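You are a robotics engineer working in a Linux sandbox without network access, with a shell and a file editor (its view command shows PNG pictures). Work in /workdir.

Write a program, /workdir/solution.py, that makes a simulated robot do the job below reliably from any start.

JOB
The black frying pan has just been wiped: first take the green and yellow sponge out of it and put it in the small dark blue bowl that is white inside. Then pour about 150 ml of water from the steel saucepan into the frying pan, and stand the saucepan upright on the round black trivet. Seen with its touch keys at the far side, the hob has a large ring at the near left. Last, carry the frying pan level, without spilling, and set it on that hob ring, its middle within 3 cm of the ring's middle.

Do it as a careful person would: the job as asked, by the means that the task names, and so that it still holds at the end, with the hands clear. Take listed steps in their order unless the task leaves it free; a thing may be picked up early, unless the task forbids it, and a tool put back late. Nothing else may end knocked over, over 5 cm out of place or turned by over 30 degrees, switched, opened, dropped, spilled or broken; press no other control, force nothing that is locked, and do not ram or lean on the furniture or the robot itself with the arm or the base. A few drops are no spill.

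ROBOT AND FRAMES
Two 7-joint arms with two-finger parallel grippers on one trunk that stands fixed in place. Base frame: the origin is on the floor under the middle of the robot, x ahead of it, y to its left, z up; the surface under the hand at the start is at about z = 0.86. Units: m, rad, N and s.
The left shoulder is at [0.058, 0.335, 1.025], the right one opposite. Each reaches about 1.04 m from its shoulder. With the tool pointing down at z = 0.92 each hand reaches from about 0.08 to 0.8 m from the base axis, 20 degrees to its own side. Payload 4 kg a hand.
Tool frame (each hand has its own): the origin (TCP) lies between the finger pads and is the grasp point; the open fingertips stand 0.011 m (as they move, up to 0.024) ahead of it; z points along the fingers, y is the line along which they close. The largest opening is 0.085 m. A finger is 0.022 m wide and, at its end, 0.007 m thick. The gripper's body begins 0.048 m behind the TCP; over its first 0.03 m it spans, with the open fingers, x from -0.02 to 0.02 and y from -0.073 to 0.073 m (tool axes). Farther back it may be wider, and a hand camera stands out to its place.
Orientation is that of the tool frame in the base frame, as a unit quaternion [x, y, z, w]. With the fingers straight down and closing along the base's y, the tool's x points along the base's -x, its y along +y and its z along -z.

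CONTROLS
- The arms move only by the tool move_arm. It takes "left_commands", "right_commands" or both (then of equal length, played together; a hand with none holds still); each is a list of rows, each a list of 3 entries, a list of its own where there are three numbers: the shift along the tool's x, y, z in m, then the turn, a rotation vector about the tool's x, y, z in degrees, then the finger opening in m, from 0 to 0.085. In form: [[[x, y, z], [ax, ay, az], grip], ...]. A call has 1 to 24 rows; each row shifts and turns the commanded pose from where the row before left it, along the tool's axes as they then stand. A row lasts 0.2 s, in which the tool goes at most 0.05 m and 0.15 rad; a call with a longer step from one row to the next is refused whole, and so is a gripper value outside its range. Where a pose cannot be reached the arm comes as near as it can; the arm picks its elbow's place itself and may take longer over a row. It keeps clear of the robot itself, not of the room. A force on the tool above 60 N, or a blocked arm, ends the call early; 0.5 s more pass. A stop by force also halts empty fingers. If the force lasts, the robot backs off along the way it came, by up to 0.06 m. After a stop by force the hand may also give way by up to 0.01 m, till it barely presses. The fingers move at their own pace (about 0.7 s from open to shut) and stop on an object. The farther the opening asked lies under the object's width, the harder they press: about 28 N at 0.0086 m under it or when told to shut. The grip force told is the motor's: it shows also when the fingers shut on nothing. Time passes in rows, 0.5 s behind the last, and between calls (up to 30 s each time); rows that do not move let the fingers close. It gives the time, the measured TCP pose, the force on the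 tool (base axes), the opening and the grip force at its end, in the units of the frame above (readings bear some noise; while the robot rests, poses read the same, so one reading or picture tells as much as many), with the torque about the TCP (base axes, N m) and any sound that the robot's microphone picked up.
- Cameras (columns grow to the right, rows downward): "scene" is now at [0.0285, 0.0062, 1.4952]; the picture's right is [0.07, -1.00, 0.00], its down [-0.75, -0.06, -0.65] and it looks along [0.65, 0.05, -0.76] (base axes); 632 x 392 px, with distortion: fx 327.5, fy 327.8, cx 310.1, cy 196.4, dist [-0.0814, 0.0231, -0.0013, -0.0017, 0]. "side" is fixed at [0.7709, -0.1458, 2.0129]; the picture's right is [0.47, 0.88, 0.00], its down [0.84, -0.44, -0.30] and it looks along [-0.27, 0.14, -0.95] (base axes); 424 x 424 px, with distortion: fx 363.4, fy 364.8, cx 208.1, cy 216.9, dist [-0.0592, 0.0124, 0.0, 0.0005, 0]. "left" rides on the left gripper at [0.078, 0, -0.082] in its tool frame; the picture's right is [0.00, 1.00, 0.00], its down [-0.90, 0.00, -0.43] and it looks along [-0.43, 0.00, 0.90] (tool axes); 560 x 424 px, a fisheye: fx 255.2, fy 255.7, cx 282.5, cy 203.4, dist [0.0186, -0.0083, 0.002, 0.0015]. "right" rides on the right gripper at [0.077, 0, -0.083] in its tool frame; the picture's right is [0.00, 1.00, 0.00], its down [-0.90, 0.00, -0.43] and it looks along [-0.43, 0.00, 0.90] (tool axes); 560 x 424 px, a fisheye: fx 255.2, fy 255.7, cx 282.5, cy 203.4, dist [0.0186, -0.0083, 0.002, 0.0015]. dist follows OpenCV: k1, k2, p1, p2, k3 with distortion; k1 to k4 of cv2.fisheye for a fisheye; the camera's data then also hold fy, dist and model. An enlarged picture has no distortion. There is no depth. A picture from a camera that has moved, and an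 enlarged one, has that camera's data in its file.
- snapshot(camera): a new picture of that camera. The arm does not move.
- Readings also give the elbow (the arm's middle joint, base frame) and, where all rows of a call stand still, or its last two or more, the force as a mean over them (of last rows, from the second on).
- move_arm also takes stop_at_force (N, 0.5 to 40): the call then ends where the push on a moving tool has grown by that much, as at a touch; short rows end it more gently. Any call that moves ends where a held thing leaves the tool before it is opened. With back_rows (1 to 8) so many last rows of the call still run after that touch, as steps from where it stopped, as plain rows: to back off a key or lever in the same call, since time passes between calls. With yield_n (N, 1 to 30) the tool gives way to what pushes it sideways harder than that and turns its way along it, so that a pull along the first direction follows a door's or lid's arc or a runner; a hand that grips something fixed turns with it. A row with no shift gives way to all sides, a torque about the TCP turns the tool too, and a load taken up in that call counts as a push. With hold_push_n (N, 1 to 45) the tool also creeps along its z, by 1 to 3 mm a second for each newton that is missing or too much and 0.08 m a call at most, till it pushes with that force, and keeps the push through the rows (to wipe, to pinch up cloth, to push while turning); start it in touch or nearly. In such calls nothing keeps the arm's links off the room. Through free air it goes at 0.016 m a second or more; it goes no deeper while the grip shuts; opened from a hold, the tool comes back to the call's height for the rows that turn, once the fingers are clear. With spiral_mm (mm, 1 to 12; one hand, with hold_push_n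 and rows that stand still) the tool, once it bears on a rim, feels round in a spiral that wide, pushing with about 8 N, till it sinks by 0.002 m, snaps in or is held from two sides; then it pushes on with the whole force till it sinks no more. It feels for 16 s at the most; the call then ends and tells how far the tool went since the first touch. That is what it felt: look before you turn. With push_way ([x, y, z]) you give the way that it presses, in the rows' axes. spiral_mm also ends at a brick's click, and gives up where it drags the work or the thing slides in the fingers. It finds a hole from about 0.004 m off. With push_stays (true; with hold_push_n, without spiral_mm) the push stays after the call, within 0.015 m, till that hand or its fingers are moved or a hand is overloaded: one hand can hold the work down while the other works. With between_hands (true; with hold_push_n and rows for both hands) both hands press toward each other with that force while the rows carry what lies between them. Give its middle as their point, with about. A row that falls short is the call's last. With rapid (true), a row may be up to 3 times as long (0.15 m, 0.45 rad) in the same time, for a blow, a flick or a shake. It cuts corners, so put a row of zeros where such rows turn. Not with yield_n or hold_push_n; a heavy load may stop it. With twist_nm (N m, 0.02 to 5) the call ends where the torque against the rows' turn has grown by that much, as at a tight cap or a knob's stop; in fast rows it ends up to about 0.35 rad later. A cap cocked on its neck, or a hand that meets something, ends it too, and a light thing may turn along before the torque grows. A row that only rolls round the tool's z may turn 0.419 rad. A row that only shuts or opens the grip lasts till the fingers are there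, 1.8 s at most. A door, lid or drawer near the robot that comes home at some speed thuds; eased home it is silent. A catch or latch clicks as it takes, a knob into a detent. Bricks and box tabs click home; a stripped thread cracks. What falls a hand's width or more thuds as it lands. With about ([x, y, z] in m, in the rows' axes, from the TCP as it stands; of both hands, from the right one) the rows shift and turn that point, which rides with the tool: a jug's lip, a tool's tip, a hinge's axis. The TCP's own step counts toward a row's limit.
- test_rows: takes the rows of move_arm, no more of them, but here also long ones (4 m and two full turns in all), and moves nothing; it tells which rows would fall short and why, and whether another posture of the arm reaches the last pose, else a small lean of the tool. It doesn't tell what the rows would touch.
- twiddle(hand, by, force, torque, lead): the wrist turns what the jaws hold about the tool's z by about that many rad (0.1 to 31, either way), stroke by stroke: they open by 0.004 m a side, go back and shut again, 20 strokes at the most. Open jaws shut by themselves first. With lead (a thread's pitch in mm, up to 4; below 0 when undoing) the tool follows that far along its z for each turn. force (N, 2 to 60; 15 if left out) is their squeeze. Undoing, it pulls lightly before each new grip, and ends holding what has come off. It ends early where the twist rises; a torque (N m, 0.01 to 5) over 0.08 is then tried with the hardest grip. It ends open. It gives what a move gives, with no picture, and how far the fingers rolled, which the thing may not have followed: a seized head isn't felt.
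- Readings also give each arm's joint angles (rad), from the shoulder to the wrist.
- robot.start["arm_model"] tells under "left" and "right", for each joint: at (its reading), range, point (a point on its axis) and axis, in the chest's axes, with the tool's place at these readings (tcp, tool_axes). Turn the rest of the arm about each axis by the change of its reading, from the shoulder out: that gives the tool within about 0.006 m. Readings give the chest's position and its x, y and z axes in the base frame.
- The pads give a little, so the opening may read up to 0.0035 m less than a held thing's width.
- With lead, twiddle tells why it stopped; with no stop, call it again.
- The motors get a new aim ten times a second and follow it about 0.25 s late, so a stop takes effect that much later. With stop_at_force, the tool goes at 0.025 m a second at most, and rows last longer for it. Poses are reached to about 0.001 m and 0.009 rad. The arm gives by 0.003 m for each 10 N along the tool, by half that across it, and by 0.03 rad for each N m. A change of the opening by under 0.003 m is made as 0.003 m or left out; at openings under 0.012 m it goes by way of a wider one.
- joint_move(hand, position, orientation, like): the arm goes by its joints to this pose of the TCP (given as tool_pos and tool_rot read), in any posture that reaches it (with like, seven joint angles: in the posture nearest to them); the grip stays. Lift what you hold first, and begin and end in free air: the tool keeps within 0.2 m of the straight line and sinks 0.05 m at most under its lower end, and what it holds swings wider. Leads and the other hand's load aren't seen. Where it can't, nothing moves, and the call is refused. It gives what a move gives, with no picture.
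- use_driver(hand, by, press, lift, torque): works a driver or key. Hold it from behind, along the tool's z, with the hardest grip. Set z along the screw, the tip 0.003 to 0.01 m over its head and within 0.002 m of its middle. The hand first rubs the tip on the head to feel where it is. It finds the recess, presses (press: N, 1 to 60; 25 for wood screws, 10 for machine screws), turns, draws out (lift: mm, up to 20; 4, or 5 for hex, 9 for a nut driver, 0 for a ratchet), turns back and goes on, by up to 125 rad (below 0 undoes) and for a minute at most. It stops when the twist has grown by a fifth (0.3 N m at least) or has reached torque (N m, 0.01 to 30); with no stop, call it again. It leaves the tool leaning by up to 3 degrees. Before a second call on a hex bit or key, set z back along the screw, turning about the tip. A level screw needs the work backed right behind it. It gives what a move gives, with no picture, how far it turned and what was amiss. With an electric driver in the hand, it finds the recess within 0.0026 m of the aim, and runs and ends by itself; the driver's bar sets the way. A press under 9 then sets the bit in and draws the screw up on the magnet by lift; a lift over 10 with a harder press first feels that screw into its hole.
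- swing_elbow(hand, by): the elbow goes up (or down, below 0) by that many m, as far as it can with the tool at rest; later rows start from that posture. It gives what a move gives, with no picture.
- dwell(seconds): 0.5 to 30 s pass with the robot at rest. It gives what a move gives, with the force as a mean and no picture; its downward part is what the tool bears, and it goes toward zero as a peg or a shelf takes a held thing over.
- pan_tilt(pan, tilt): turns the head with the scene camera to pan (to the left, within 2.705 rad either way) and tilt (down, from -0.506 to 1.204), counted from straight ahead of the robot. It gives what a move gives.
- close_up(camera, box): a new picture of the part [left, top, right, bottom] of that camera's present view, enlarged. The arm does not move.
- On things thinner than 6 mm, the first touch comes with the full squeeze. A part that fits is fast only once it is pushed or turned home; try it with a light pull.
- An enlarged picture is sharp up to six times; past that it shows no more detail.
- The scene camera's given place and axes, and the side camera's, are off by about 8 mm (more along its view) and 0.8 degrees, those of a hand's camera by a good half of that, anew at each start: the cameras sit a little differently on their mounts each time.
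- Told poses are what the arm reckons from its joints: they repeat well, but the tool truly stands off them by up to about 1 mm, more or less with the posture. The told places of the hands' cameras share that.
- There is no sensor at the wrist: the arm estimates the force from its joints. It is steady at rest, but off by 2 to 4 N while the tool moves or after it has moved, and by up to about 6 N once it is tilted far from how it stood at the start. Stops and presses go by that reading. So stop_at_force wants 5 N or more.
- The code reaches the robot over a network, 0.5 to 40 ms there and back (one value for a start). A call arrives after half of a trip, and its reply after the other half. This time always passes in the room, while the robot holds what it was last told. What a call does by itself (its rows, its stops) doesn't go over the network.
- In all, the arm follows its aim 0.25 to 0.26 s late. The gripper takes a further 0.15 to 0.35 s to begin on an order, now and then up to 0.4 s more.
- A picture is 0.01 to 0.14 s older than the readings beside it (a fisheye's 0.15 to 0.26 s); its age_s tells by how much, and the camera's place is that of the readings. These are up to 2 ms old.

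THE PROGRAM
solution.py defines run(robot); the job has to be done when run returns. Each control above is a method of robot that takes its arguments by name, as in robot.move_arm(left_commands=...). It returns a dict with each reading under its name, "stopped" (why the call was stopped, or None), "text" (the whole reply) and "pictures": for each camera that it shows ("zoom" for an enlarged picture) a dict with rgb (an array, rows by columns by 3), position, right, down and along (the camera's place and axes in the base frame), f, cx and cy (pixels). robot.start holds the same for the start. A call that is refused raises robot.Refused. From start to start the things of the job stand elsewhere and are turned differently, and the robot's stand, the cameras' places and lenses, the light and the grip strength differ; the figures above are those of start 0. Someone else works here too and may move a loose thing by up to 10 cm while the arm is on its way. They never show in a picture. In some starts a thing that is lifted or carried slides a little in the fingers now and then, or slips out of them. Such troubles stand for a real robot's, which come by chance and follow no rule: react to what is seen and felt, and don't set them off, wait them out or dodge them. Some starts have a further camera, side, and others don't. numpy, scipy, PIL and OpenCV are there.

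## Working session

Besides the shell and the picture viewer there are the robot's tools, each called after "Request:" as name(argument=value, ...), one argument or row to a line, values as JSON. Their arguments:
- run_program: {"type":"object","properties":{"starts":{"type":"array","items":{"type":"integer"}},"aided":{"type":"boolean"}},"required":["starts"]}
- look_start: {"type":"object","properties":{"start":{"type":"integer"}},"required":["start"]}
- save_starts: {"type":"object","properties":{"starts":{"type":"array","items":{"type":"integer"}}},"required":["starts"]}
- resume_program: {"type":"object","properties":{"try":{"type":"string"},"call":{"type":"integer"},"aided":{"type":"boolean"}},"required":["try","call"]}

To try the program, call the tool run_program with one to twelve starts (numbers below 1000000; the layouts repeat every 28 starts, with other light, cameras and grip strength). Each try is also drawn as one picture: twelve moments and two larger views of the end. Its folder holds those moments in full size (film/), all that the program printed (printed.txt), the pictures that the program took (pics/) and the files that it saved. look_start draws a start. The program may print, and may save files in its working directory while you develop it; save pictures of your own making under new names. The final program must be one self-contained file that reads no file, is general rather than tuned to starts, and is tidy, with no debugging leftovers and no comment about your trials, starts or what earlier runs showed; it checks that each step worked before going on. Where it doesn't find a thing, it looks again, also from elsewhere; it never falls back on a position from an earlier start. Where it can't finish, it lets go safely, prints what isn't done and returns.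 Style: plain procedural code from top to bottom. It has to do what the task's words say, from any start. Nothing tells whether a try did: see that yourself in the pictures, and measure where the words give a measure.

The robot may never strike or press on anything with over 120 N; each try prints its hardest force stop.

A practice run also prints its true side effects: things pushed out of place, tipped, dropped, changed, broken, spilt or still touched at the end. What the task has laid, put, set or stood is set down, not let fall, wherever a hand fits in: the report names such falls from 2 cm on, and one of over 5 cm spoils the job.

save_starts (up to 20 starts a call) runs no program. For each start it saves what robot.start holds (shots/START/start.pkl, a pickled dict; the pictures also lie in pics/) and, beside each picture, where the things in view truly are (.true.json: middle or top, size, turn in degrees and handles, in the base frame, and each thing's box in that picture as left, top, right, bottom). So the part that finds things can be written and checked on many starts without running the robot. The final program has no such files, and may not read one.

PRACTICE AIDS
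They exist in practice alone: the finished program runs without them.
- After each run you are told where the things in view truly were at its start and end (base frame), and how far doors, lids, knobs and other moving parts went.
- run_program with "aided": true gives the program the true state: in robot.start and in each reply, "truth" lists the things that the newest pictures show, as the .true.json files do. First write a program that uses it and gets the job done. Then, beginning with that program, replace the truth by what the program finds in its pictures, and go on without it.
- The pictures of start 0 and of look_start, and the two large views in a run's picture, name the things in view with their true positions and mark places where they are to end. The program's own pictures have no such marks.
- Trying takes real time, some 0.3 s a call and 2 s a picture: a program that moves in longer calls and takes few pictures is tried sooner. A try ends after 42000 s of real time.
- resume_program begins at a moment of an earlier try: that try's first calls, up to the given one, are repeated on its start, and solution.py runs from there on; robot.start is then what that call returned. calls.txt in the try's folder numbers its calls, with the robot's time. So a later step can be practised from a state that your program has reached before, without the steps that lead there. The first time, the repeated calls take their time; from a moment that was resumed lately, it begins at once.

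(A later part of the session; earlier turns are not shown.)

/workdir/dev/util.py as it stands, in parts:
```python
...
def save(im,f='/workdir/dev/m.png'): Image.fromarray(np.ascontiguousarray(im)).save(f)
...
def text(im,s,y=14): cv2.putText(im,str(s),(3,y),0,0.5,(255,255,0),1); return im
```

Request:
run_program(
  starts=[164,165,166,167,168,169,170,171,172,173,183,188],
  aided=false,
)

```text
start 164: the program ran to its end; ended at 311 s after 153 calls; force stops 0; side effects: none; picture: runs/046_start164/film.png
truly, at the start (base frame, m): sponge middle [0.646, 0.024, 0.886]; navy flowered bowl middle [0.923, -0.236, 0.89], turned 63.0 degrees; saucepan middle [0.64, -0.353, 0.909], turned -90.0 degrees; frying pan middle [0.671, 0.095, 0.903], turned 70.0 degrees; trivet top [0.407, -0.262, 0.878], turned 73.0 degrees; hob back right ring top [0.448, 0.32, 0.866], turned 90.0 degrees; trivet middle [0.407, -0.262, 0.869], turned 73.0 degrees; meat pie middle [0.498, -0.522, 0.881], turned 90.0 degrees
truly, at the end (base frame, m): sponge middle [0.935, -0.237, 0.914]; navy flowered bowl middle [0.923, -0.236, 0.89], turned 63.0 degrees; saucepan middle [0.476, -0.293, 0.927], turned -26.0 degrees; frying pan middle [0.48, 0.392, 0.903], turned 77.0 degrees; trivet top [0.407, -0.262, 0.878], turned 72.0 degrees; hob back right ring top [0.448, 0.32, 0.866], turned 90.0 degrees; pastry brush middle [0.33, -0.667, 0.869], turned 90.0 degrees; meat pie middle [0.497, -0.742, 0.881], turned 90.0 degrees; meat pie middle [0.498, -0.522, 0.881], turned 90.0 degrees; flour bag middle [0.577, -0.971, 0.946], turned 134.0 degrees
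truly, parts that move: hob power key slides from 0 (shut) to 2 (open) mm: -0 at the start, -0 to -0 on the way, -0 at the end; hob minus key slides from 0 (shut) to 2 (open) mm: -0 at the start, -0 to -0 on the way, -0 at the end; hob plus key slides from 0 (shut) to 2 (open) mm: -0 at the start, -0 to -0 on the way, -0 at the end; hob one zone key slides from 0 (shut) to 2 (open) mm: -0 at the start, -0 to -0 on the way, -0 at the end; hob two zone key slides from 0 (shut) to 2 (open) mm: -0 at the start, -0 to -0 on the way, -0 at the end; hob three zone key slides from 0 (shut) to 2 (open) mm: -0 at the start, -0 to -0 on the way, -0 at the end; hob four zone key slides from 0 (shut) to 2 (open) mm: -0 at the start, -0 to -0 on the way, -0 at the end
Poured 159 ml.
The job is done.

start 165: the program ran to its end; ended at 316 s after 151 calls; force stops 0; side effects: none; picture: runs/046_start165/film.png
truly, at the start (base frame, m): sponge middle [0.596, 0.074, 0.886]; navy flowered bowl middle [0.89, 0.097, 0.89], turned -159.0 degrees; saucepan middle [0.59, -0.303, 0.909], turned -90.0 degrees; frying pan middle [0.621, 0.145, 0.903], turned 70.0 degrees; trivet top [0.362, -0.247, 0.878], turned -129.0 degrees; hob back right ring top [0.398, 0.37, 0.866], turned 90.0 degrees; trivet middle [0.362, -0.247, 0.869], turned -129.0 degrees; meat pie middle [0.448, -0.472, 0.881], turned 90.0 degrees
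truly, at the end (base frame, m): sponge middle [0.903, 0.094, 0.915]; navy flowered bowl middle [0.89, 0.097, 0.89], turned -159.0 degrees; saucepan middle [0.432, -0.283, 0.927], turned -26.0 degrees; frying pan middle [0.426, 0.442, 0.903], turned 68.0 degrees; trivet top [0.362, -0.247, 0.878], turned -129.0 degrees; hob back right ring top [0.398, 0.37, 0.866], turned 90.0 degrees; meat pie middle [0.447, -0.692, 0.881], turned 90.0 degrees; pastry brush middle [0.28, -0.617, 0.869], turned 90.0 degrees; flour bag middle [0.527, -0.921, 0.946], turned 134.0 degrees; meat pie middle [0.448, -0.472, 0.881], turned 90.0 degrees; dough ball middle [0.488, -1.033, 0.884]
truly, parts that move: hob one zone key slides from 0 (shut) to 2 (open) mm: -0 at the start, -0 to -0 on the way, -0 at the end; hob two zone key slides from 0 (shut) to 2 (open) mm: -0 at the start, -0 to -0 on the way, -0 at the end; hob three zone key slides from 0 (shut) to 2 (open) mm: -0 at the start, -0 to -0 on the way, -0 at the end; hob four zone key slides from 0 (shut) to 2 (open) mm: -0 at the start, -0 to -0 on the way, -0 at the end; hob power key slides from 0 (shut) to 2 (open) mm: -0 at the start, -0 to -0 on the way, -0 at the end; hob minus key slides from 0 (shut) to 2 (open) mm: -0 at the start, -0 to -0 on the way, -0 at the end; hob plus key slides from 0 (shut) to 2 (open) mm: -0 at the start, -0 to -0 on the way, -0 at the end
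Poured 140 ml.
The job is done.

start 166: the program ran to its end; ended at 294 s after 145 calls; force stops 0; side effects: none; picture: runs/046_start166/film.png
truly, at the start (base frame, m): sponge middle [0.596, 0.025, 0.886]; navy flowered bowl middle [0.917, -0.236, 0.89], turned 88.0 degrees; saucepan middle [0.59, -0.353, 0.909], turned -90.0 degrees; frying pan middle [0.621, 0.095, 0.903], turned 70.0 degrees; trivet top [0.372, -0.257, 0.878], turned 92.0 degrees; hob back right ring top [0.398, 0.32, 0.866], turned 90.0 degrees; trivet middle [0.372, -0.257, 0.869], turned 92.0 degrees; meat pie middle [0.448, -0.522, 0.881], turned 90.0 degrees; hob one zone key middle [0.764, 0.182, 0.866], slid to -0.0 (shut 0.0, open 0.002); hob plus key middle [0.764, 0.122, 0.866], slid to -0.0 (shut 0.0, open 0.002); hob two zone key middle [0.764, 0.222, 0.866], slid to -0.0 (shut 0.0, open 0.002); hob minus key middle [0.764, 0.082, 0.866], slid to -0.0 (shut 0.0, open 0.002); hob three zone key middle [0.764, 0.262, 0.866], slid to -0.0 (shut 0.0, open 0.002); hob power key middle [0.764, 0.042, 0.866], slid to -0.0 (shut 0.0, open 0.002); hob four zone key middle [0.764, 0.302, 0.866], slid to -0.0 (shut 0.0, open 0.002)
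truly, at the end (base frame, m): sponge middle [0.931, -0.235, 0.915]; navy flowered bowl middle [0.917, -0.236, 0.89], turned 88.0 degrees; saucepan middle [0.454, -0.29, 0.927], turned -23.0 degrees; frying pan middle [0.427, 0.391, 0.903], turned 76.0 degrees; trivet top [0.372, -0.257, 0.878], turned 92.0 degrees; hob back right ring top [0.398, 0.32, 0.866], turned 90.0 degrees; meat pie middle [0.447, -0.742, 0.881], turned 90.0 degrees; pastry brush middle [0.28, -0.667, 0.869], turned 90.0 degrees; meat pie middle [0.448, -0.522, 0.881], turned 90.0 degrees; flour bag middle [0.527, -0.971, 0.946], turned 134.0 degrees
truly, parts that move: hob one zone key slides from 0 (shut) to 2 (open) mm: -0 at the start, -0 to -0 on the way, -0 at the end; hob plus key slides from 0 (shut) to 2 (open) mm: -0 at the start, -0 to -0 on the way, -0 at the end; hob two zone key slides from 0 (shut) to 2 (open) mm: -0 at the start, -0 to -0 on the way, -0 at the end; hob minus key slides from 0 (shut) to 2 (open) mm: -0 at the start, -0 to -0 on the way, -0 at the end; hob three zone key slides from 0 (shut) to 2 (open) mm: -0 at the start, -0 to -0 on the way, -0 at the end; hob power key slides from 0 (shut) to 2 (open) mm: -0 at the start, -0 to -0 on the way, -0 at the end; hob four zone key slides from 0 (shut) to 2 (open) mm: -0 at the start, -0 to -0 on the way, -0 at the end
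Poured 164 ml.
The job is done.

start 167: the program ran to its end; ended at 316 s after 151 calls; force stops 0; side effects: none; picture: runs/046_start167/film.png
truly, at the start (base frame, m): sponge middle [0.596, 0.024, 0.886]; navy flowered bowl middle [0.996, -0.225, 0.89], turned -64.0 degrees; saucepan middle [0.59, -0.353, 0.909], turned -90.0 degrees; frying pan middle [0.621, 0.095, 0.903], turned 70.0 degrees; trivet top [0.347, -0.283, 0.878], turned 43.0 degrees; hob back right ring top [0.398, 0.32, 0.866], turned 90.0 degrees; trivet middle [0.347, -0.283, 0.869], turned 43.0 degrees; meat pie middle [0.448, -0.522, 0.881], turned 90.0 degrees
truly, at the end (base frame, m): sponge middle [1.009, -0.223, 0.915]; navy flowered bowl middle [0.996, -0.225, 0.89], turned -64.0 degrees; saucepan middle [0.422, -0.323, 0.927], turned -26.0 degrees; frying pan middle [0.424, 0.387, 0.903], turned 67.0 degrees; trivet top [0.347, -0.283, 0.878], turned 43.0 degrees; hob back right ring top [0.398, 0.32, 0.866], turned 90.0 degrees; meat pie middle [0.447, -0.742, 0.881], turned 90.0 degrees; pastry brush middle [0.28, -0.667, 0.869], turned 90.0 degrees; meat pie middle [0.448, -0.522, 0.881], turned 90.0 degrees; flour bag middle [0.527, -0.971, 0.946], turned 134.0 degrees
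truly, parts that move: hob two zone key slides from 0 (shut) to 2 (open) mm: -0 at the start, -0 to -0 on the way, -0 at the end; hob three zone key slides from 0 (shut) to 2 (open) mm: -0 at the start, -0 to -0 on the way, -0 at the end; hob four zone key slides from 0 (shut) to 2 (open) mm: -0 at the start, -0 to -0 on the way, -0 at the end; hob power key slides from 0 (shut) to 2 (open) mm: -0 at the start, -0 to -0 on the way, -0 at the end; hob minus key slides from 0 (shut) to 2 (open) mm: -0 at the start, -0 to -0 on the way, -0 at the end; hob plus key slides from 0 (shut) to 2 (open) mm: -0 at the start, -0 to -0 on the way, -0 at the end; hob one zone key slides from 0 (shut) to 2 (open) mm: -0 at the start, -0 to -0 on the way, -0 at the end
Poured 158 ml.
The job is done.

start 168: the program ran to its end; ended at 308 s after 151 calls; force stops 0; side effects: none; picture: runs/046_start168/film.png
truly, at the start (base frame, m): sponge middle [0.596, 0.074, 0.886]; navy flowered bowl middle [0.939, 0.106, 0.89], turned 13.0 degrees; saucepan middle [0.59, -0.303, 0.909], turned -90.0 degrees; frying pan middle [0.621, 0.145, 0.903], turned 70.0 degrees; trivet top [0.331, -0.236, 0.878], turned -46.0 degrees; hob back right ring top [0.398, 0.37, 0.866], turned 90.0 degrees; trivet middle [0.331, -0.236, 0.869], turned -46.0 degrees; hob one zone key middle [0.764, 0.232, 0.866], slid to -0.0 (shut 0.0, open 0.002); hob plus key middle [0.764, 0.172, 0.866], slid to -0.0 (shut 0.0, open 0.002); hob two zone key middle [0.764, 0.272, 0.866], slid to -0.0 (shut 0.0, open 0.002); hob minus key middle [0.764, 0.132, 0.866], slid to -0.0 (shut 0.0, open 0.002)
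truly, at the end (base frame, m): sponge middle [0.952, 0.102, 0.915]; navy flowered bowl middle [0.939, 0.106, 0.89], turned 13.0 degrees; saucepan middle [0.407, -0.275, 0.927], turned -26.0 degrees; frying pan middle [0.429, 0.441, 0.903], turned 73.0 degrees; trivet top [0.331, -0.236, 0.878], turned -46.0 degrees; hob back right ring top [0.398, 0.37, 0.866], turned 90.0 degrees; meat pie middle [0.447, -0.692, 0.881], turned 90.0 degrees; pastry brush middle [0.28, -0.617, 0.869], turned 90.0 degrees; flour bag middle [0.527, -0.921, 0.946], turned 134.0 degrees; meat pie middle [0.448, -0.472, 0.881], turned 90.0 degrees; dough ball middle [0.488, -1.033, 0.884]
truly, parts that move: hob one zone key slides from 0 (shut) to 2 (open) mm: -0 at the start, -0 to -0 on the way, -0 at the end; hob plus key slides from 0 (shut) to 2 (open) mm: -0 at the start, -0 to -0 on the way, -0 at the end; hob two zone key slides from 0 (shut) to 2 (open) mm: -0 at the start, -0 to -0 on the way, -0 at the end; hob minus key slides from 0 (shut) to 2 (open) mm: -0 at the start, -0 to -0 on the way, -0 at the end; hob power key slides from 0 (shut) to 2 (open) mm: -0 at the start, -0 to -0 on the way, -0 at the end; hob three zone key slides from 0 (shut) to 2 (open) mm: -0 at the start, -0 to -0 on the way, -0 at the end; hob four zone key slides from 0 (shut) to 2 (open) mm: -0 at the start, -0 to -0 on the way, -0 at the end
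Poured 149 ml.
The job is done.

start 169: the program ran to its end; ended at 310 s after 154 calls; force stops 0; side effects: none; picture: runs/046_start169/film.png
truly, at the start (base frame, m): sponge middle [0.596, 0.074, 0.886]; navy flowered bowl middle [0.952, -0.038, 0.89], turned -144.0 degrees; saucepan middle [0.77, -0.329, 0.909], turned 18.0 degrees; frying pan middle [0.621, 0.145, 0.903], turned 70.0 degrees; trivet top [0.326, -0.199, 0.878], turned 13.0 degrees; hob back right ring top [0.398, 0.37, 0.866], turned 90.0 degrees; trivet middle [0.326, -0.199, 0.869], turned 13.0 degrees
truly, at the end (base frame, m): sponge middle [0.964, -0.043, 0.915]; navy flowered bowl middle [0.952, -0.038, 0.89], turned -144.0 degrees; saucepan middle [0.395, -0.233, 0.927], turned -25.0 degrees; frying pan middle [0.422, 0.436, 0.903], turned 67.0 degrees; trivet top [0.326, -0.199, 0.878], turned 13.0 degrees; hob back right ring top [0.398, 0.37, 0.866], turned 90.0 degrees; meat pie middle [0.447, -0.692, 0.881], turned 90.0 degrees; pastry brush middle [0.28, -0.617, 0.869], turned 90.0 degrees; flour bag middle [0.527, -0.921, 0.946], turned 134.0 degrees; meat pie middle [0.448, -0.472, 0.881], turned 90.0 degrees; dough ball middle [0.488, -1.033, 0.884]
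truly, parts that move: hob power key slides from 0 (shut) to 2 (open) mm: -0 at the start, -0 to -0 on the way, -0 at the end; hob minus key slides from 0 (shut) to 2 (open) mm: -0 at the start, -0 to -0 on the way, -0 at the end; hob three zone key slides from 0 (shut) to 2 (open) mm: -0 at the start, -0 to -0 on the way, -0 at the end; hob one zone key slides from 0 (shut) to 2 (open) mm: -0 at the start, -0 to -0 on the way, -0 at the end; hob two zone key slides from 0 (shut) to 2 (open) mm: -0 at the start, -0 to -0 on the way, -0 at the end; hob four zone key slides from 0 (shut) to 2 (open) mm: -0 at the start, -0 to -0 on the way, -0 at the end; hob plus key slides from 0 (shut) to 2 (open) mm: -0 at the start, -0 to -0 on the way, -0 at the end
Poured 155 ml.
The job is done.

start 170: the program ran to its end; ended at 299 s after 150 calls; force stops 0; side effects: none; picture: runs/046_start170/film.png
truly, at the start (base frame, m): sponge middle [0.596, 0.025, 0.886]; navy flowered bowl middle [0.891, -0.307, 0.89], turned 50.0 degrees; saucepan middle [0.59, -0.353, 0.909], turned -90.0 degrees; frying pan middle [0.621, 0.095, 0.903], turned 70.0 degrees; trivet top [0.358, -0.259, 0.878], turned -98.0 degrees; hob back right ring top [0.398, 0.32, 0.866], turned 90.0 degrees; trivet middle [0.358, -0.259, 0.869], turned -98.0 degrees; meat pie middle [0.448, -0.522, 0.881], turned 90.0 degrees
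truly, at the end (base frame, m): sponge middle [0.904, -0.306, 0.915]; navy flowered bowl middle [0.891, -0.307, 0.89], turned 50.0 degrees; saucepan middle [0.432, -0.298, 0.927], turned -26.0 degrees; frying pan middle [0.427, 0.392, 0.903], turned 74.0 degrees; trivet top [0.358, -0.259, 0.878], turned -98.0 degrees; hob back right ring top [0.398, 0.32, 0.866], turned 90.0 degrees; hob one zone key middle [0.764, 0.182, 0.866], slid to -0.0 (shut 0.0, open 0.002); hob two zone key middle [0.764, 0.222, 0.866], slid to -0.0 (shut 0.0, open 0.002); hob plus key middle [0.764, 0.122, 0.866], slid to -0.0 (shut 0.0, open 0.002); hob three zone key middle [0.764, 0.262, 0.866], slid to -0.0 (shut 0.0, open 0.002); hob minus key middle [0.764, 0.082, 0.866], slid to -0.0 (shut 0.0, open 0.002); hob four zone key middle [0.764, 0.302, 0.866], slid to -0.0 (shut 0.0, open 0.002); hob power key middle [0.764, 0.042, 0.866], slid to -0.0 (shut 0.0, open 0.002)
truly, parts that move: hob power key slides from 0 (shut) to 2 (open) mm: -0 at the start, -0 to -0 on the way, -0 at the end; hob minus key slides from 0 (shut) to 2 (open) mm: -0 at the start, -0 to -0 on the way, -0 at the end; hob one zone key slides from 0 (shut) to 2 (open) mm: -0 at the start, -0 to -0 on the way, -0 at the end; hob two zone key slides from 0 (shut) to 2 (open) mm: -0 at the start, -0 to -0 on the way, -0 at the end; hob four zone key slides from 0 (shut) to 2 (open) mm: -0 at the start, -0 to -0 on the way, -0 at the end; hob plus key slides from 0 (shut) to 2 (open) mm: -0 at the start, -0 to -0 on the way, -0 at the end; hob three zone key slides from 0 (shut) to 2 (open) mm: -0 at the start, -0 to -0 on the way, -0 at the end
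Poured 146 ml.
While clearing the hands: it found no way there; nothing moved.
The job is done.

start 171: the program ran to its end; ended at 319 s after 149 calls; force stops 0; side effects: none; picture: runs/046_start171/film.png
truly, at the start (base frame, m): sponge middle [0.546, -0.026, 0.886]; navy flowered bowl middle [0.918, -0.06, 0.89], turned -78.0 degrees; saucepan middle [0.646, -0.369, 0.909], turned -173.0 degrees; frying pan middle [0.571, 0.045, 0.903], turned 70.0 degrees; trivet top [0.266, -0.255, 0.878], turned -86.0 degrees; hob back right ring top [0.348, 0.27, 0.866], turned 90.0 degrees; trivet middle [0.266, -0.255, 0.869], turned -86.0 degrees; meat pie middle [0.398, -0.572, 0.881], turned 90.0 degrees
truly, at the end (base frame, m): sponge middle [0.929, -0.056, 0.914]; navy flowered bowl middle [0.918, -0.06, 0.89], turned -78.0 degrees; saucepan middle [0.339, -0.299, 0.927], turned -26.0 degrees; frying pan middle [0.38, 0.347, 0.903], turned 77.0 degrees; trivet top [0.266, -0.255, 0.878], turned -86.0 degrees; hob back right ring top [0.348, 0.27, 0.866], turned 90.0 degrees; meat pie middle [0.397, -0.792, 0.881], turned 90.0 degrees; pastry brush middle [0.23, -0.717, 0.869], turned 90.0 degrees; meat pie middle [0.398, -0.572, 0.881], turned 90.0 degrees; flour bag middle [0.477, -1.021, 0.946], turned 134.0 degrees
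truly, parts that move: hob power key slides from 0 (shut) to 2 (open) mm: -0 at the start, -0 to -0 on the way, -0 at the end; hob minus key slides from 0 (shut) to 2 (open) mm: -0 at the start, -0 to -0 on the way, -0 at the end; hob plus key slides from 0 (shut) to 2 (open) mm: -0 at the start, -0 to -0 on the way, -0 at the end; hob one zone key slides from 0 (shut) to 2 (open) mm: -0 at the start, -0 to -0 on the way, -0 at the end; hob two zone key slides from 0 (shut) to 2 (open) mm: -0 at the start, -0 to -0 on the way, -0 at the end; hob three zone key slides from 0 (shut) to 2 (open) mm: -0 at the start, -0 to -0 on the way, -0 at the end; hob four zone key slides from 0 (shut) to 2 (open) mm: -0 at the start, -0 to -0 on the way, -0 at the end
Poured 151 ml.
The job is done.

start 172: the program ran to its end; ended at 304 s after 146 calls; force stops 0; side effects: none; picture: runs/046_start172/film.png
truly, at the start (base frame, m): sponge middle [0.546, -0.025, 0.886]; navy flowered bowl middle [0.797, -0.381, 0.89], turned -135.0 degrees; saucepan middle [0.54, -0.403, 0.909], turned -90.0 degrees; frying pan middle [0.571, 0.045, 0.903], turned 70.0 degrees; trivet top [0.254, -0.3, 0.878], turned 177.0 degrees; hob back right ring top [0.348, 0.27, 0.866], turned 90.0 degrees; trivet middle [0.254, -0.3, 0.869], turned 177.0 degrees; hob plus key middle [0.714, 0.072, 0.866], slid to -0.0 (shut 0.0, open 0.002); hob one zone key middle [0.714, 0.132, 0.866], slid to -0.0 (shut 0.0, open 0.002); hob minus key middle [0.714, 0.032, 0.866], slid to -0.0 (shut 0.0, open 0.002); hob two zone key middle [0.714, 0.172, 0.866], slid to -0.0 (shut 0.0, open 0.002); hob power key middle [0.714, -0.008, 0.866], slid to -0.0 (shut 0.0, open 0.002);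 hob three zone key middle [0.714, 0.212, 0.866], slid to -0.0 (shut 0.0, open 0.002); hob four zone key middle [0.714, 0.252, 0.866], slid to -0.0 (shut 0.0, open 0.002); meat pie middle [0.398, -0.572, 0.881], turned 90.0 degrees
truly, at the end (base frame, m): sponge middle [0.809, -0.381, 0.914]; navy flowered bowl middle [0.797, -0.381, 0.89], turned -135.0 degrees; saucepan middle [0.333, -0.332, 0.927], turned -23.0 degrees; frying pan middle [0.374, 0.347, 0.903], turned 70.0 degrees; trivet top [0.254, -0.3, 0.878], turned 177.0 degrees; hob back right ring top [0.348, 0.27, 0.866], turned 90.0 degrees; meat pie middle [0.397, -0.792, 0.881], turned 90.0 degrees; pastry brush middle [0.23, -0.717, 0.869], turned 90.0 degrees; meat pie middle [0.398, -0.572, 0.881], turned 90.0 degrees; flour bag middle [0.477, -1.021, 0.946], turned 134.0 degrees
truly, parts that move: hob plus key slides from 0 (shut) to 2 (open) mm: -0 at the start, -0 to -0 on the way, -0 at the end; hob one zone key slides from 0 (shut) to 2 (open) mm: -0 at the start, -0 to -0 on the way, -0 at the end; hob minus key slides from 0 (shut) to 2 (open) mm: -0 at the start, -0 to -0 on the way, -0 at the end; hob two zone key slides from 0 (shut) to 2 (open) mm: -0 at the start, -0 to -0 on the way, -0 at the end; hob power key slides from 0 (shut) to 2 (open) mm: -0 at the start, -0 to -0 on the way, -0 at the end; hob three zone key slides from 0 (shut) to 2 (open) mm: -0 at the start, -0 to -0 on the way, -0 at the end; hob four zone key slides from 0 (shut) to 2 (open) mm: -0 at the start, -0 to -0 on the way, -0 at the end
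Poured 147 ml.
The job is done.

start 173: the program ran to its end; ended at 305 s after 146 calls; force stops 0; side effects: none; picture: runs/046_start173/film.png
truly, at the start (base frame, m): sponge middle [0.546, -0.026, 0.886]; navy flowered bowl middle [0.811, -0.447, 0.89], turned -56.0 degrees; saucepan middle [0.54, -0.403, 0.909], turned -90.0 degrees; frying pan middle [0.571, 0.045, 0.903], turned 70.0 degrees; trivet top [0.308, -0.346, 0.878], turned -46.0 degrees; hob back right ring top [0.348, 0.27, 0.866], turned 90.0 degrees; hob minus key middle [0.714, 0.032, 0.866], slid to -0.0 (shut 0.0, open 0.002); hob plus key middle [0.714, 0.072, 0.866], slid to -0.0 (shut 0.0, open 0.002); hob power key middle [0.714, -0.008, 0.866], slid to -0.0 (shut 0.0, open 0.002); hob one zone key middle [0.714, 0.132, 0.866], slid to -0.0 (shut 0.0, open 0.002); hob two zone key middle [0.714, 0.172, 0.866], slid to -0.0 (shut 0.0, open 0.002); hob three zone key middle [0.714, 0.212, 0.866], slid to -0.0 (shut 0.0, open 0.002); hob four zone key middle [0.714, 0.252, 0.866], slid to -0.0 (shut 0.0, open 0.002); trivet middle [0.308, -0.346, 0.869], turned -46.0 degrees
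truly, at the end (base frame, m): sponge middle [0.824, -0.448, 0.915]; navy flowered bowl middle [0.811, -0.447, 0.89], turned -56.0 degrees; saucepan middle [0.39, -0.372, 0.927], turned -23.0 degrees; frying pan middle [0.375, 0.352, 0.903], turned 79.0 degrees; trivet top [0.308, -0.346, 0.878], turned -46.0 degrees; hob back right ring top [0.348, 0.27, 0.866], turned 90.0 degrees; meat pie middle [0.397, -0.792, 0.881], turned 90.0 degrees; pastry brush middle [0.23, -0.717, 0.869], turned 90.0 degrees; meat pie middle [0.398, -0.572, 0.881], turned 90.0 degrees; flour bag middle [0.477, -1.021, 0.946], turned 134.0 degrees
truly, parts that move: hob minus key slides from 0 (shut) to 2 (open) mm: -0 at the start, -0 to -0 on the way, -0 at the end; hob plus key slides from 0 (shut) to 2 (open) mm: -0 at the start, -0 to -0 on the way, -0 at the end; hob power key slides from 0 (shut) to 2 (open) mm: -0 at the start, -0 to -0 on the way, -0 at the end; hob one zone key slides from 0 (shut) to 2 (open) mm: -0 at the start, -0 to -0 on the way, -0 at the end; hob two zone key slides from 0 (shut) to 2 (open) mm: -0 at the start, -0 to -0 on the way, -0 at the end; hob three zone key slides from 0 (shut) to 2 (open) mm: -0 at the start, -0 to -0 on the way, -0 at the end; hob four zone key slides from 0 (shut) to 2 (open) mm: -0 at the start, -0 to -0 on the way, -0 at the end
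Poured 161 ml.
The job is done.

start 183: the program ran to its end; ended at 300 s after 150 calls; force stops 0; side effects: none; picture: runs/046_start183/film.png
truly, at the start (base frame, m): sponge middle [0.596, 0.025, 0.886]; navy flowered bowl middle [0.902, -0.013, 0.89], turned 105.0 degrees; saucepan middle [0.766, -0.364, 0.909], turned -7.0 degrees; frying pan middle [0.621, 0.095, 0.903], turned 70.0 degrees; trivet top [0.379, -0.312, 0.878], turned 160.0 degrees; hob back right ring top [0.398, 0.32, 0.866], turned 90.0 degrees; trivet middle [0.379, -0.312, 0.869], turned 160.0 degrees; meat pie middle [0.448, -0.522, 0.881], turned 90.0 degrees
truly, at the end (base frame, m): sponge middle [0.915, -0.019, 0.915]; navy flowered bowl middle [0.902, -0.013, 0.89], turned 105.0 degrees; saucepan middle [0.457, -0.351, 0.927], turned -28.0 degrees; frying pan middle [0.425, 0.387, 0.903], turned 71.0 degrees; trivet top [0.379, -0.312, 0.878], turned 160.0 degrees; hob back right ring top [0.398, 0.32, 0.866], turned 90.0 degrees; meat pie middle [0.447, -0.742, 0.881], turned 90.0 degrees; pastry brush middle [0.28, -0.667, 0.869], turned 90.0 degrees; meat pie middle [0.448, -0.522, 0.881], turned 90.0 degrees; flour bag middle [0.527, -0.971, 0.946], turned 134.0 degrees
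truly, parts that move: hob power key slides from 0 (shut) to 2 (open) mm: -0 at the start, -0 to -0 on the way, -0 at the end; hob minus key slides from 0 (shut) to 2 (open) mm: -0 at the start, -0 to -0 on the way, -0 at the end; hob plus key slides from 0 (shut) to 2 (open) mm: -0 at the start, -0 to -0 on the way, -0 at the end; hob one zone key slides from 0 (shut) to 2 (open) mm: -0 at the start, -0 to -0 on the way, -0 at the end; hob two zone key slides from 0 (shut) to 2 (open) mm: -0 at the start, -0 to -0 on the way, -0 at the end; hob three zone key slides from 0 (shut) to 2 (open) mm: -0 at the start, -0 to -0 on the way, -0 at the end; hob four zone key slides from 0 (shut) to 2 (open) mm: -0 at the start, -0 to -0 on the way, -0 at the end
Poured 142 ml.
The job is done.

start 188: the program ran to its end; ended at 425 s after 214 calls; force stops 0; side effects: none; picture: runs/046_start188/film.png
truly, at the start (base frame, m): sponge middle [0.596, 0.074, 0.886]; navy flowered bowl middle [0.961, 0.093, 0.89], turned 30.0 degrees; saucepan middle [0.773, -0.37, 0.909], turned -18.0 degrees; frying pan middle [0.621, 0.145, 0.903], turned 70.0 degrees; trivet top [0.452, -0.222, 0.878], turned -165.0 degrees; hob back right ring top [0.398, 0.37, 0.866], turned 90.0 degrees; trivet middle [0.452, -0.222, 0.869], turned -165.0 degrees
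truly, at the end (base frame, m): sponge middle [0.975, 0.088, 0.916]; navy flowered bowl middle [0.961, 0.093, 0.89], turned 30.0 degrees; saucepan middle [0.525, -0.262, 0.927], turned -25.0 degrees; frying pan middle [0.402, 0.442, 0.903], turned 90.0 degrees; trivet top [0.452, -0.222, 0.878], turned -165.0 degrees; hob back right ring top [0.398, 0.37, 0.866], turned 90.0 degrees; meat pie middle [0.447, -0.692, 0.881], turned 90.0 degrees; pastry brush middle [0.28, -0.617, 0.869], turned 90.0 degrees; flour bag middle [0.527, -0.921, 0.946], turned 134.0 degrees; meat pie middle [0.448, -0.472, 0.881], turned 90.0 degrees; dough ball middle [0.488, -1.033, 0.884]
truly, parts that move: hob power key slides from 0 (shut) to 2 (open) mm: -0 at the start, -0 to -0 on the way, -0 at the end; hob minus key slides from 0 (shut) to 2 (open) mm: -0 at the start, -0 to -0 on the way, -0 at the end; hob plus key slides from 0 (shut) to 2 (open) mm: -0 at the start, -0 to -0 on the way, -0 at the end; hob one zone key slides from 0 (shut) to 2 (open) mm: -0 at the start, -0 to -0 on the way, -0 at the end; hob two zone key slides from 0 (shut) to 2 (open) mm: -0 at the start, -0 to -0 on the way, -0 at the end; hob three zone key slides from 0 (shut) to 2 (open) mm: -0 at the start, -0 to -0 on the way, -0 at the end; hob four zone key slides from 0 (shut) to 2 (open) mm: -0 at the start, -0 to -0 on the way, -0 at the end
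While pouring the water: the frying pan has slid too far in the fingers.
While pouring the water: the saucepan has slid too far in the fingers.
Poured 163 ml.
The job is done.
```

```bash
cd /workdir && cp solution.py dev/old/solution_046.py && python3 - <<'E'
import numpy as np
D={164:((0.935,-0.237),(0.923,-0.236),(0.476,-0.293,-26),(0.407,-0.262),(0.48,0.392,77),(0.448,0.32)),
165:((0.903,0.094),(0.89,0.097),(0.432,-0.283,-26),(0.362,-0.247),(0.426,0.442,68),(0.398,0.37)),
166:((0.931,-0.235),(0.917,-0.236),(0.454,-0.29,-23),(0.372,-0.257),(0.427,0.391,76),(0.398,0.32)),
167:((1.009,-0.223),(0.996,-0.225),(0.422,-0.323,-26),(0.347,-0.283),(0.424,0.387,67),(0.398,0.32)),
168:((0.952,0.102),(0.939,0.106),(0.407,-0.275,-26),(0.331,-0.236),(0.429,0.441,73),(0.398,0.37)),
169:((0.964,-0.043),(0.952,-0.038),(0.395,-0.233,-25),(0.326,-0.199),(0.422,0.436,67),(0.398,0.37)),
170:((0.904,-0.306),(0.891,-0.307),(0.432,-0.298,-26),(0.358,-0.259),(0.427,0.392,74),(0.398,0.32)),
171:((0.929,-0.056),(0.918,-0.06),(0.339,-0.299,-26),(0.266,-0.255),(0.38,0.347,77),(0.348,0.27)),
172:((0.809,-0.381),(0.797,-0.381),(0.333,-0.332,-23),(0.254,-0.3),(0.374,0.347,70),(0.348,0.27)),
173:((0.824,-0.448),(0.811,-0.447),(0.39,-0.372,-23),(0.308,-0.346),(0.375,0.352,79),(0.348,0.27)),
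183:((0.915,-0.019),(0.902,-0.013),(0.457,-0.351,-28),(0.379,-0.312),(0.425,0.387,71),(0.398,0.32)),
188:((0.975,0.088),(0.961,0.093),(0.525,-0.262,-25),(0.452,-0.222),(0.402,0.442,90),(0.398,0.37))}
h=lambda a:np.array([np.cos(np.radians(a)),np.sin(np.radians(a))])
for k,(s,b,p,t,f,r) in D.items():
    print(k,'sponge-bowl %.1f cm'%(100*np.hypot(*np.subtract(s,b))),'pot-trivet %.1f'%(100*np.hypot(*(p[:2]-0.083*h(p[2])-t))),'pan-ring %.1f'%(100*np.hypot(*(f[:2]-0.0745*h(f[2])-r))), np.round(100*(f[:2]-0.0745*h(f[2])-r),1))
E
tail -12 runs/046_start170/calls.txt | cut -c1-400; ls runs/046_start170 runs/046_start170/film
```

```text
164 sponge-bowl 1.2 cm pot-trivet 0.8 pan-ring 1.5 [ 1.5 -0.1]
165 sponge-bowl 1.3 cm pot-trivet 0.5 pan-ring 0.3 [0.  0.3]
166 sponge-bowl 1.4 cm pot-trivet 0.6 pan-ring 1.1 [ 1.1 -0.1]
167 sponge-bowl 1.3 cm pot-trivet 0.4 pan-ring 0.3 [-0.3 -0.2]
168 sponge-bowl 1.4 cm pot-trivet 0.3 pan-ring 0.9 [ 0.9 -0. ]
169 sponge-bowl 1.3 cm pot-trivet 0.6 pan-ring 0.6 [-0.5 -0.3]
170 sponge-bowl 1.3 cm pot-trivet 0.3 pan-ring 0.8 [0.8 0. ]
171 sponge-bowl 1.2 cm pot-trivet 0.8 pan-ring 1.6 [1.5 0.4]
172 sponge-bowl 1.2 cm pot-trivet 0.3 pan-ring 0.7 [0.1 0.7]
173 sponge-bowl 1.3 cm pot-trivet 0.9 pan-ring 1.6 [1.3 0.9]
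183 sponge-bowl 1.4 cm pot-trivet 0.5 pan-ring 0.4 [ 0.3 -0.3]
188 sponge-bowl 1.5 cm pot-trivet 0.5 pan-ring 0.5 [ 0.4 -0.3]
138 280.3 s move_arm
139 281.3 s dwell
140 281.3 s snapshot
141 283.8 s move_arm
142 285.5 s move_arm
143 287.8 s move_arm
144 290.4 s move_arm
145 291.9 s move_arm
146 294.0 s move_arm
147 295.9 s move_arm
148 295.9 s snapshot
149 299.1 s joint_move
runs/046_start170:
calls.txt
film
film.png
pics
printed.txt
solution.py

runs/046_start170/film:
00_0s.png
01_21s.png
02_35s.png
03_63s.png
04_70s.png
05_92s.png
06_109s.png
07_143s.png
08_170s.png
09_216s.png
10_250s.png
11_299s.png
```

View /workdir/runs/046_start170/film.png

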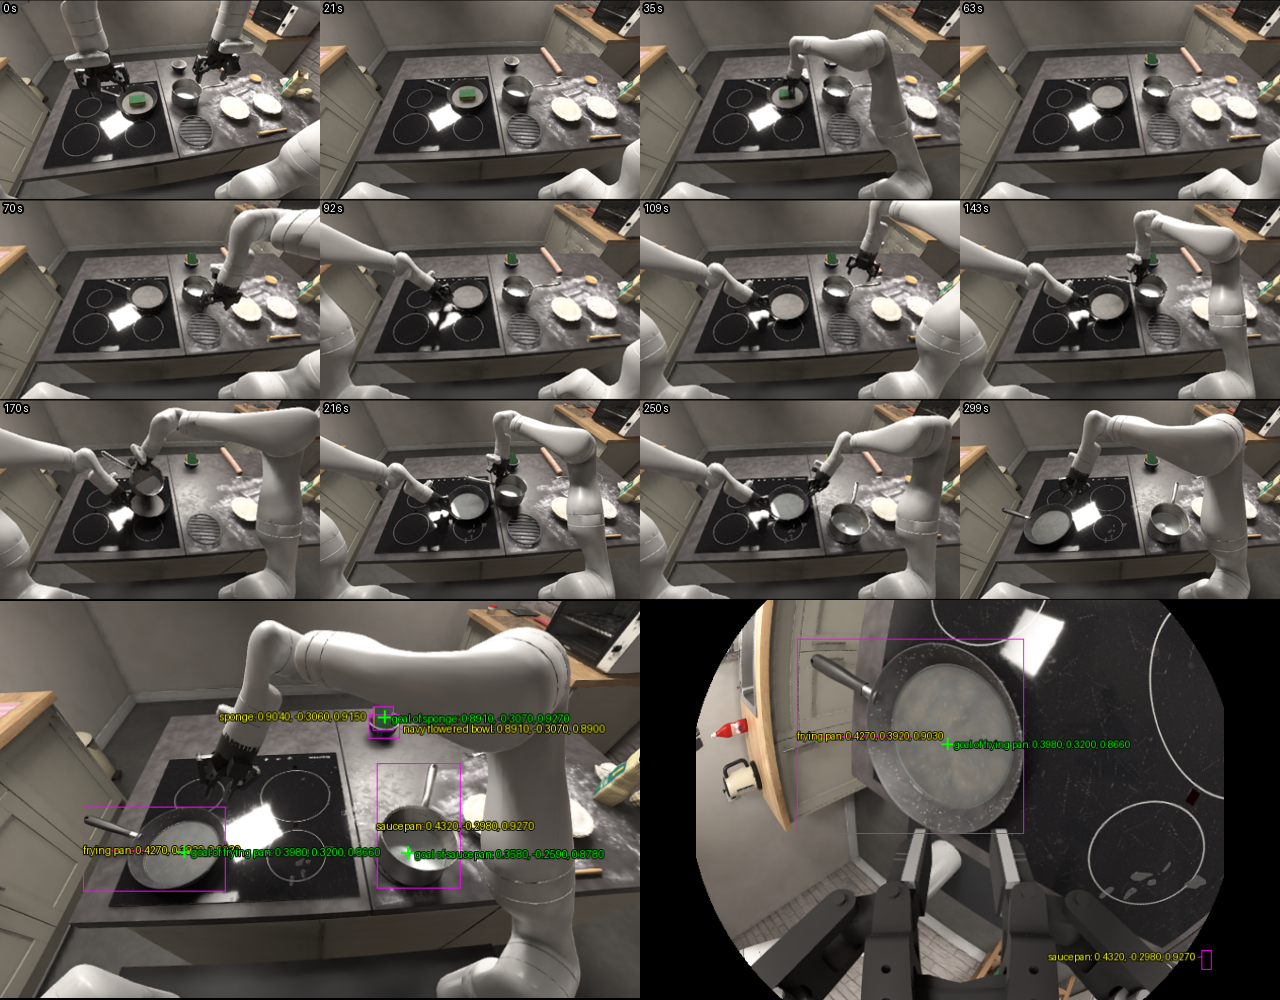

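View /workdir/runs/046_start188/film.png

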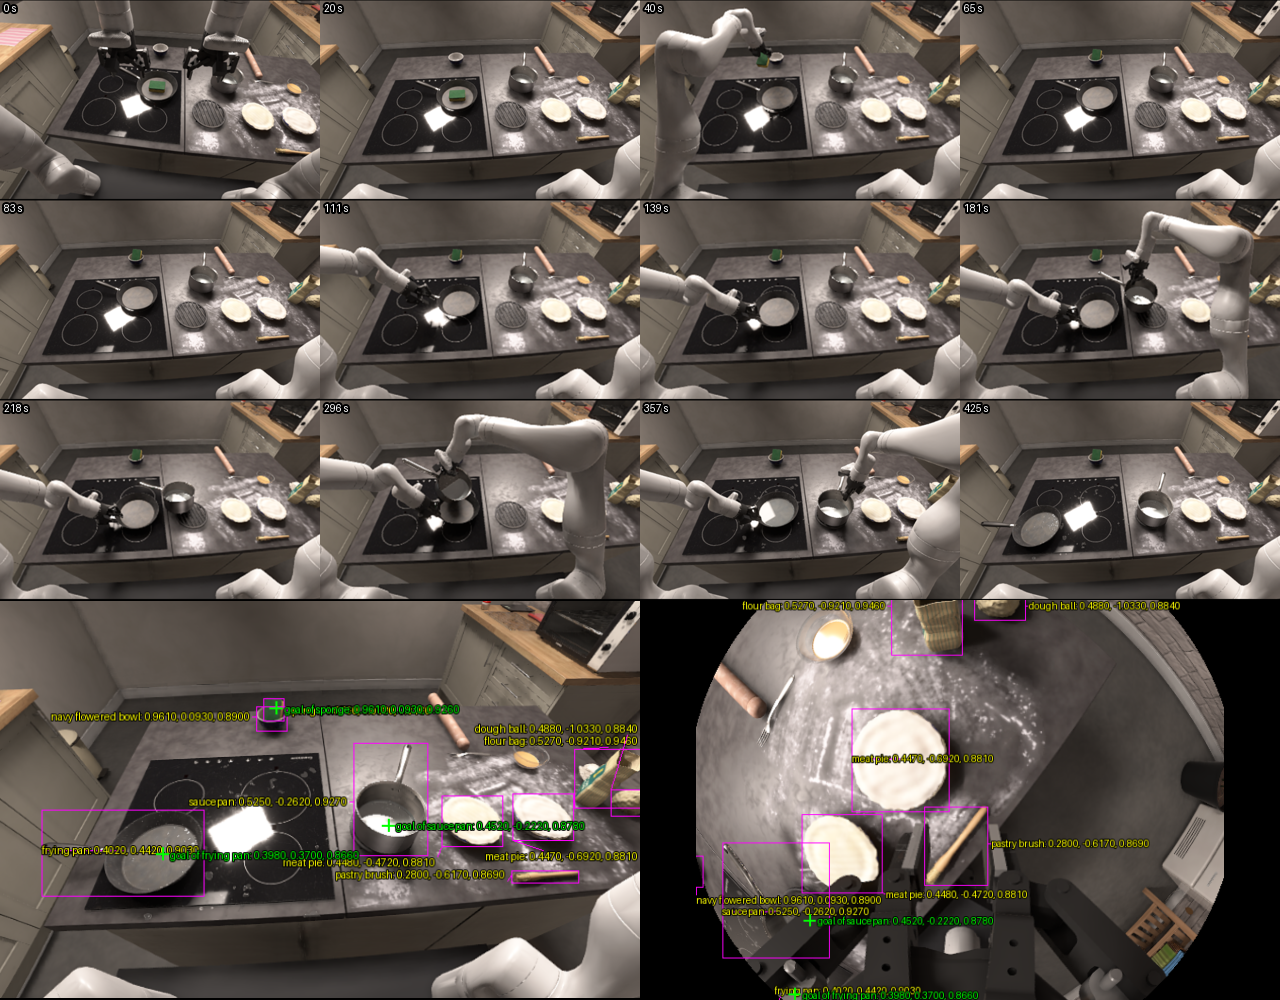

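```bash
cd /workdir && cmp solution.py runs/046_start164/solution.py && echo same && python3 - <<'E'
from PIL import Image, ImageDraw
import glob
ids=[164,165,166,167,168,169,170,171,172,173,183,188]
ims=[]
for i in ids:
    f=sorted(glob.glob(f'runs/046_start{i}/film/*.png'))[-1]
    im=Image.open(f).convert('RGB'); w,h=im.size
    im=im.crop((int(.08*w),int(.2*h),int(.8*w),int(.92*h))).resize((640,400),Image.LANCZOS)
    ImageDraw.Draw(im).text((5,5),str(i),fill='yellow'); ims.append(im)
print(w,h)
M=Image.new('RGB',(1920,1600))
for k,im in enumerate(ims): M.paste(im,(k%3*640,k//3*400))
M.save('dev/ends046.png')
f=[x for x in sorted(glob.glob('runs/046_start188/film/*.png')) if '218' in x][0]
im=Image.open(f).convert('RGB'); w,h=im.size
im.crop((int(.3*w),int(.25*h),int(.75*w),int(.75*h))).resize((1100,760),Image.LANCZOS).save('dev/regrip188.png')
E
```

```text
same
640 400
```

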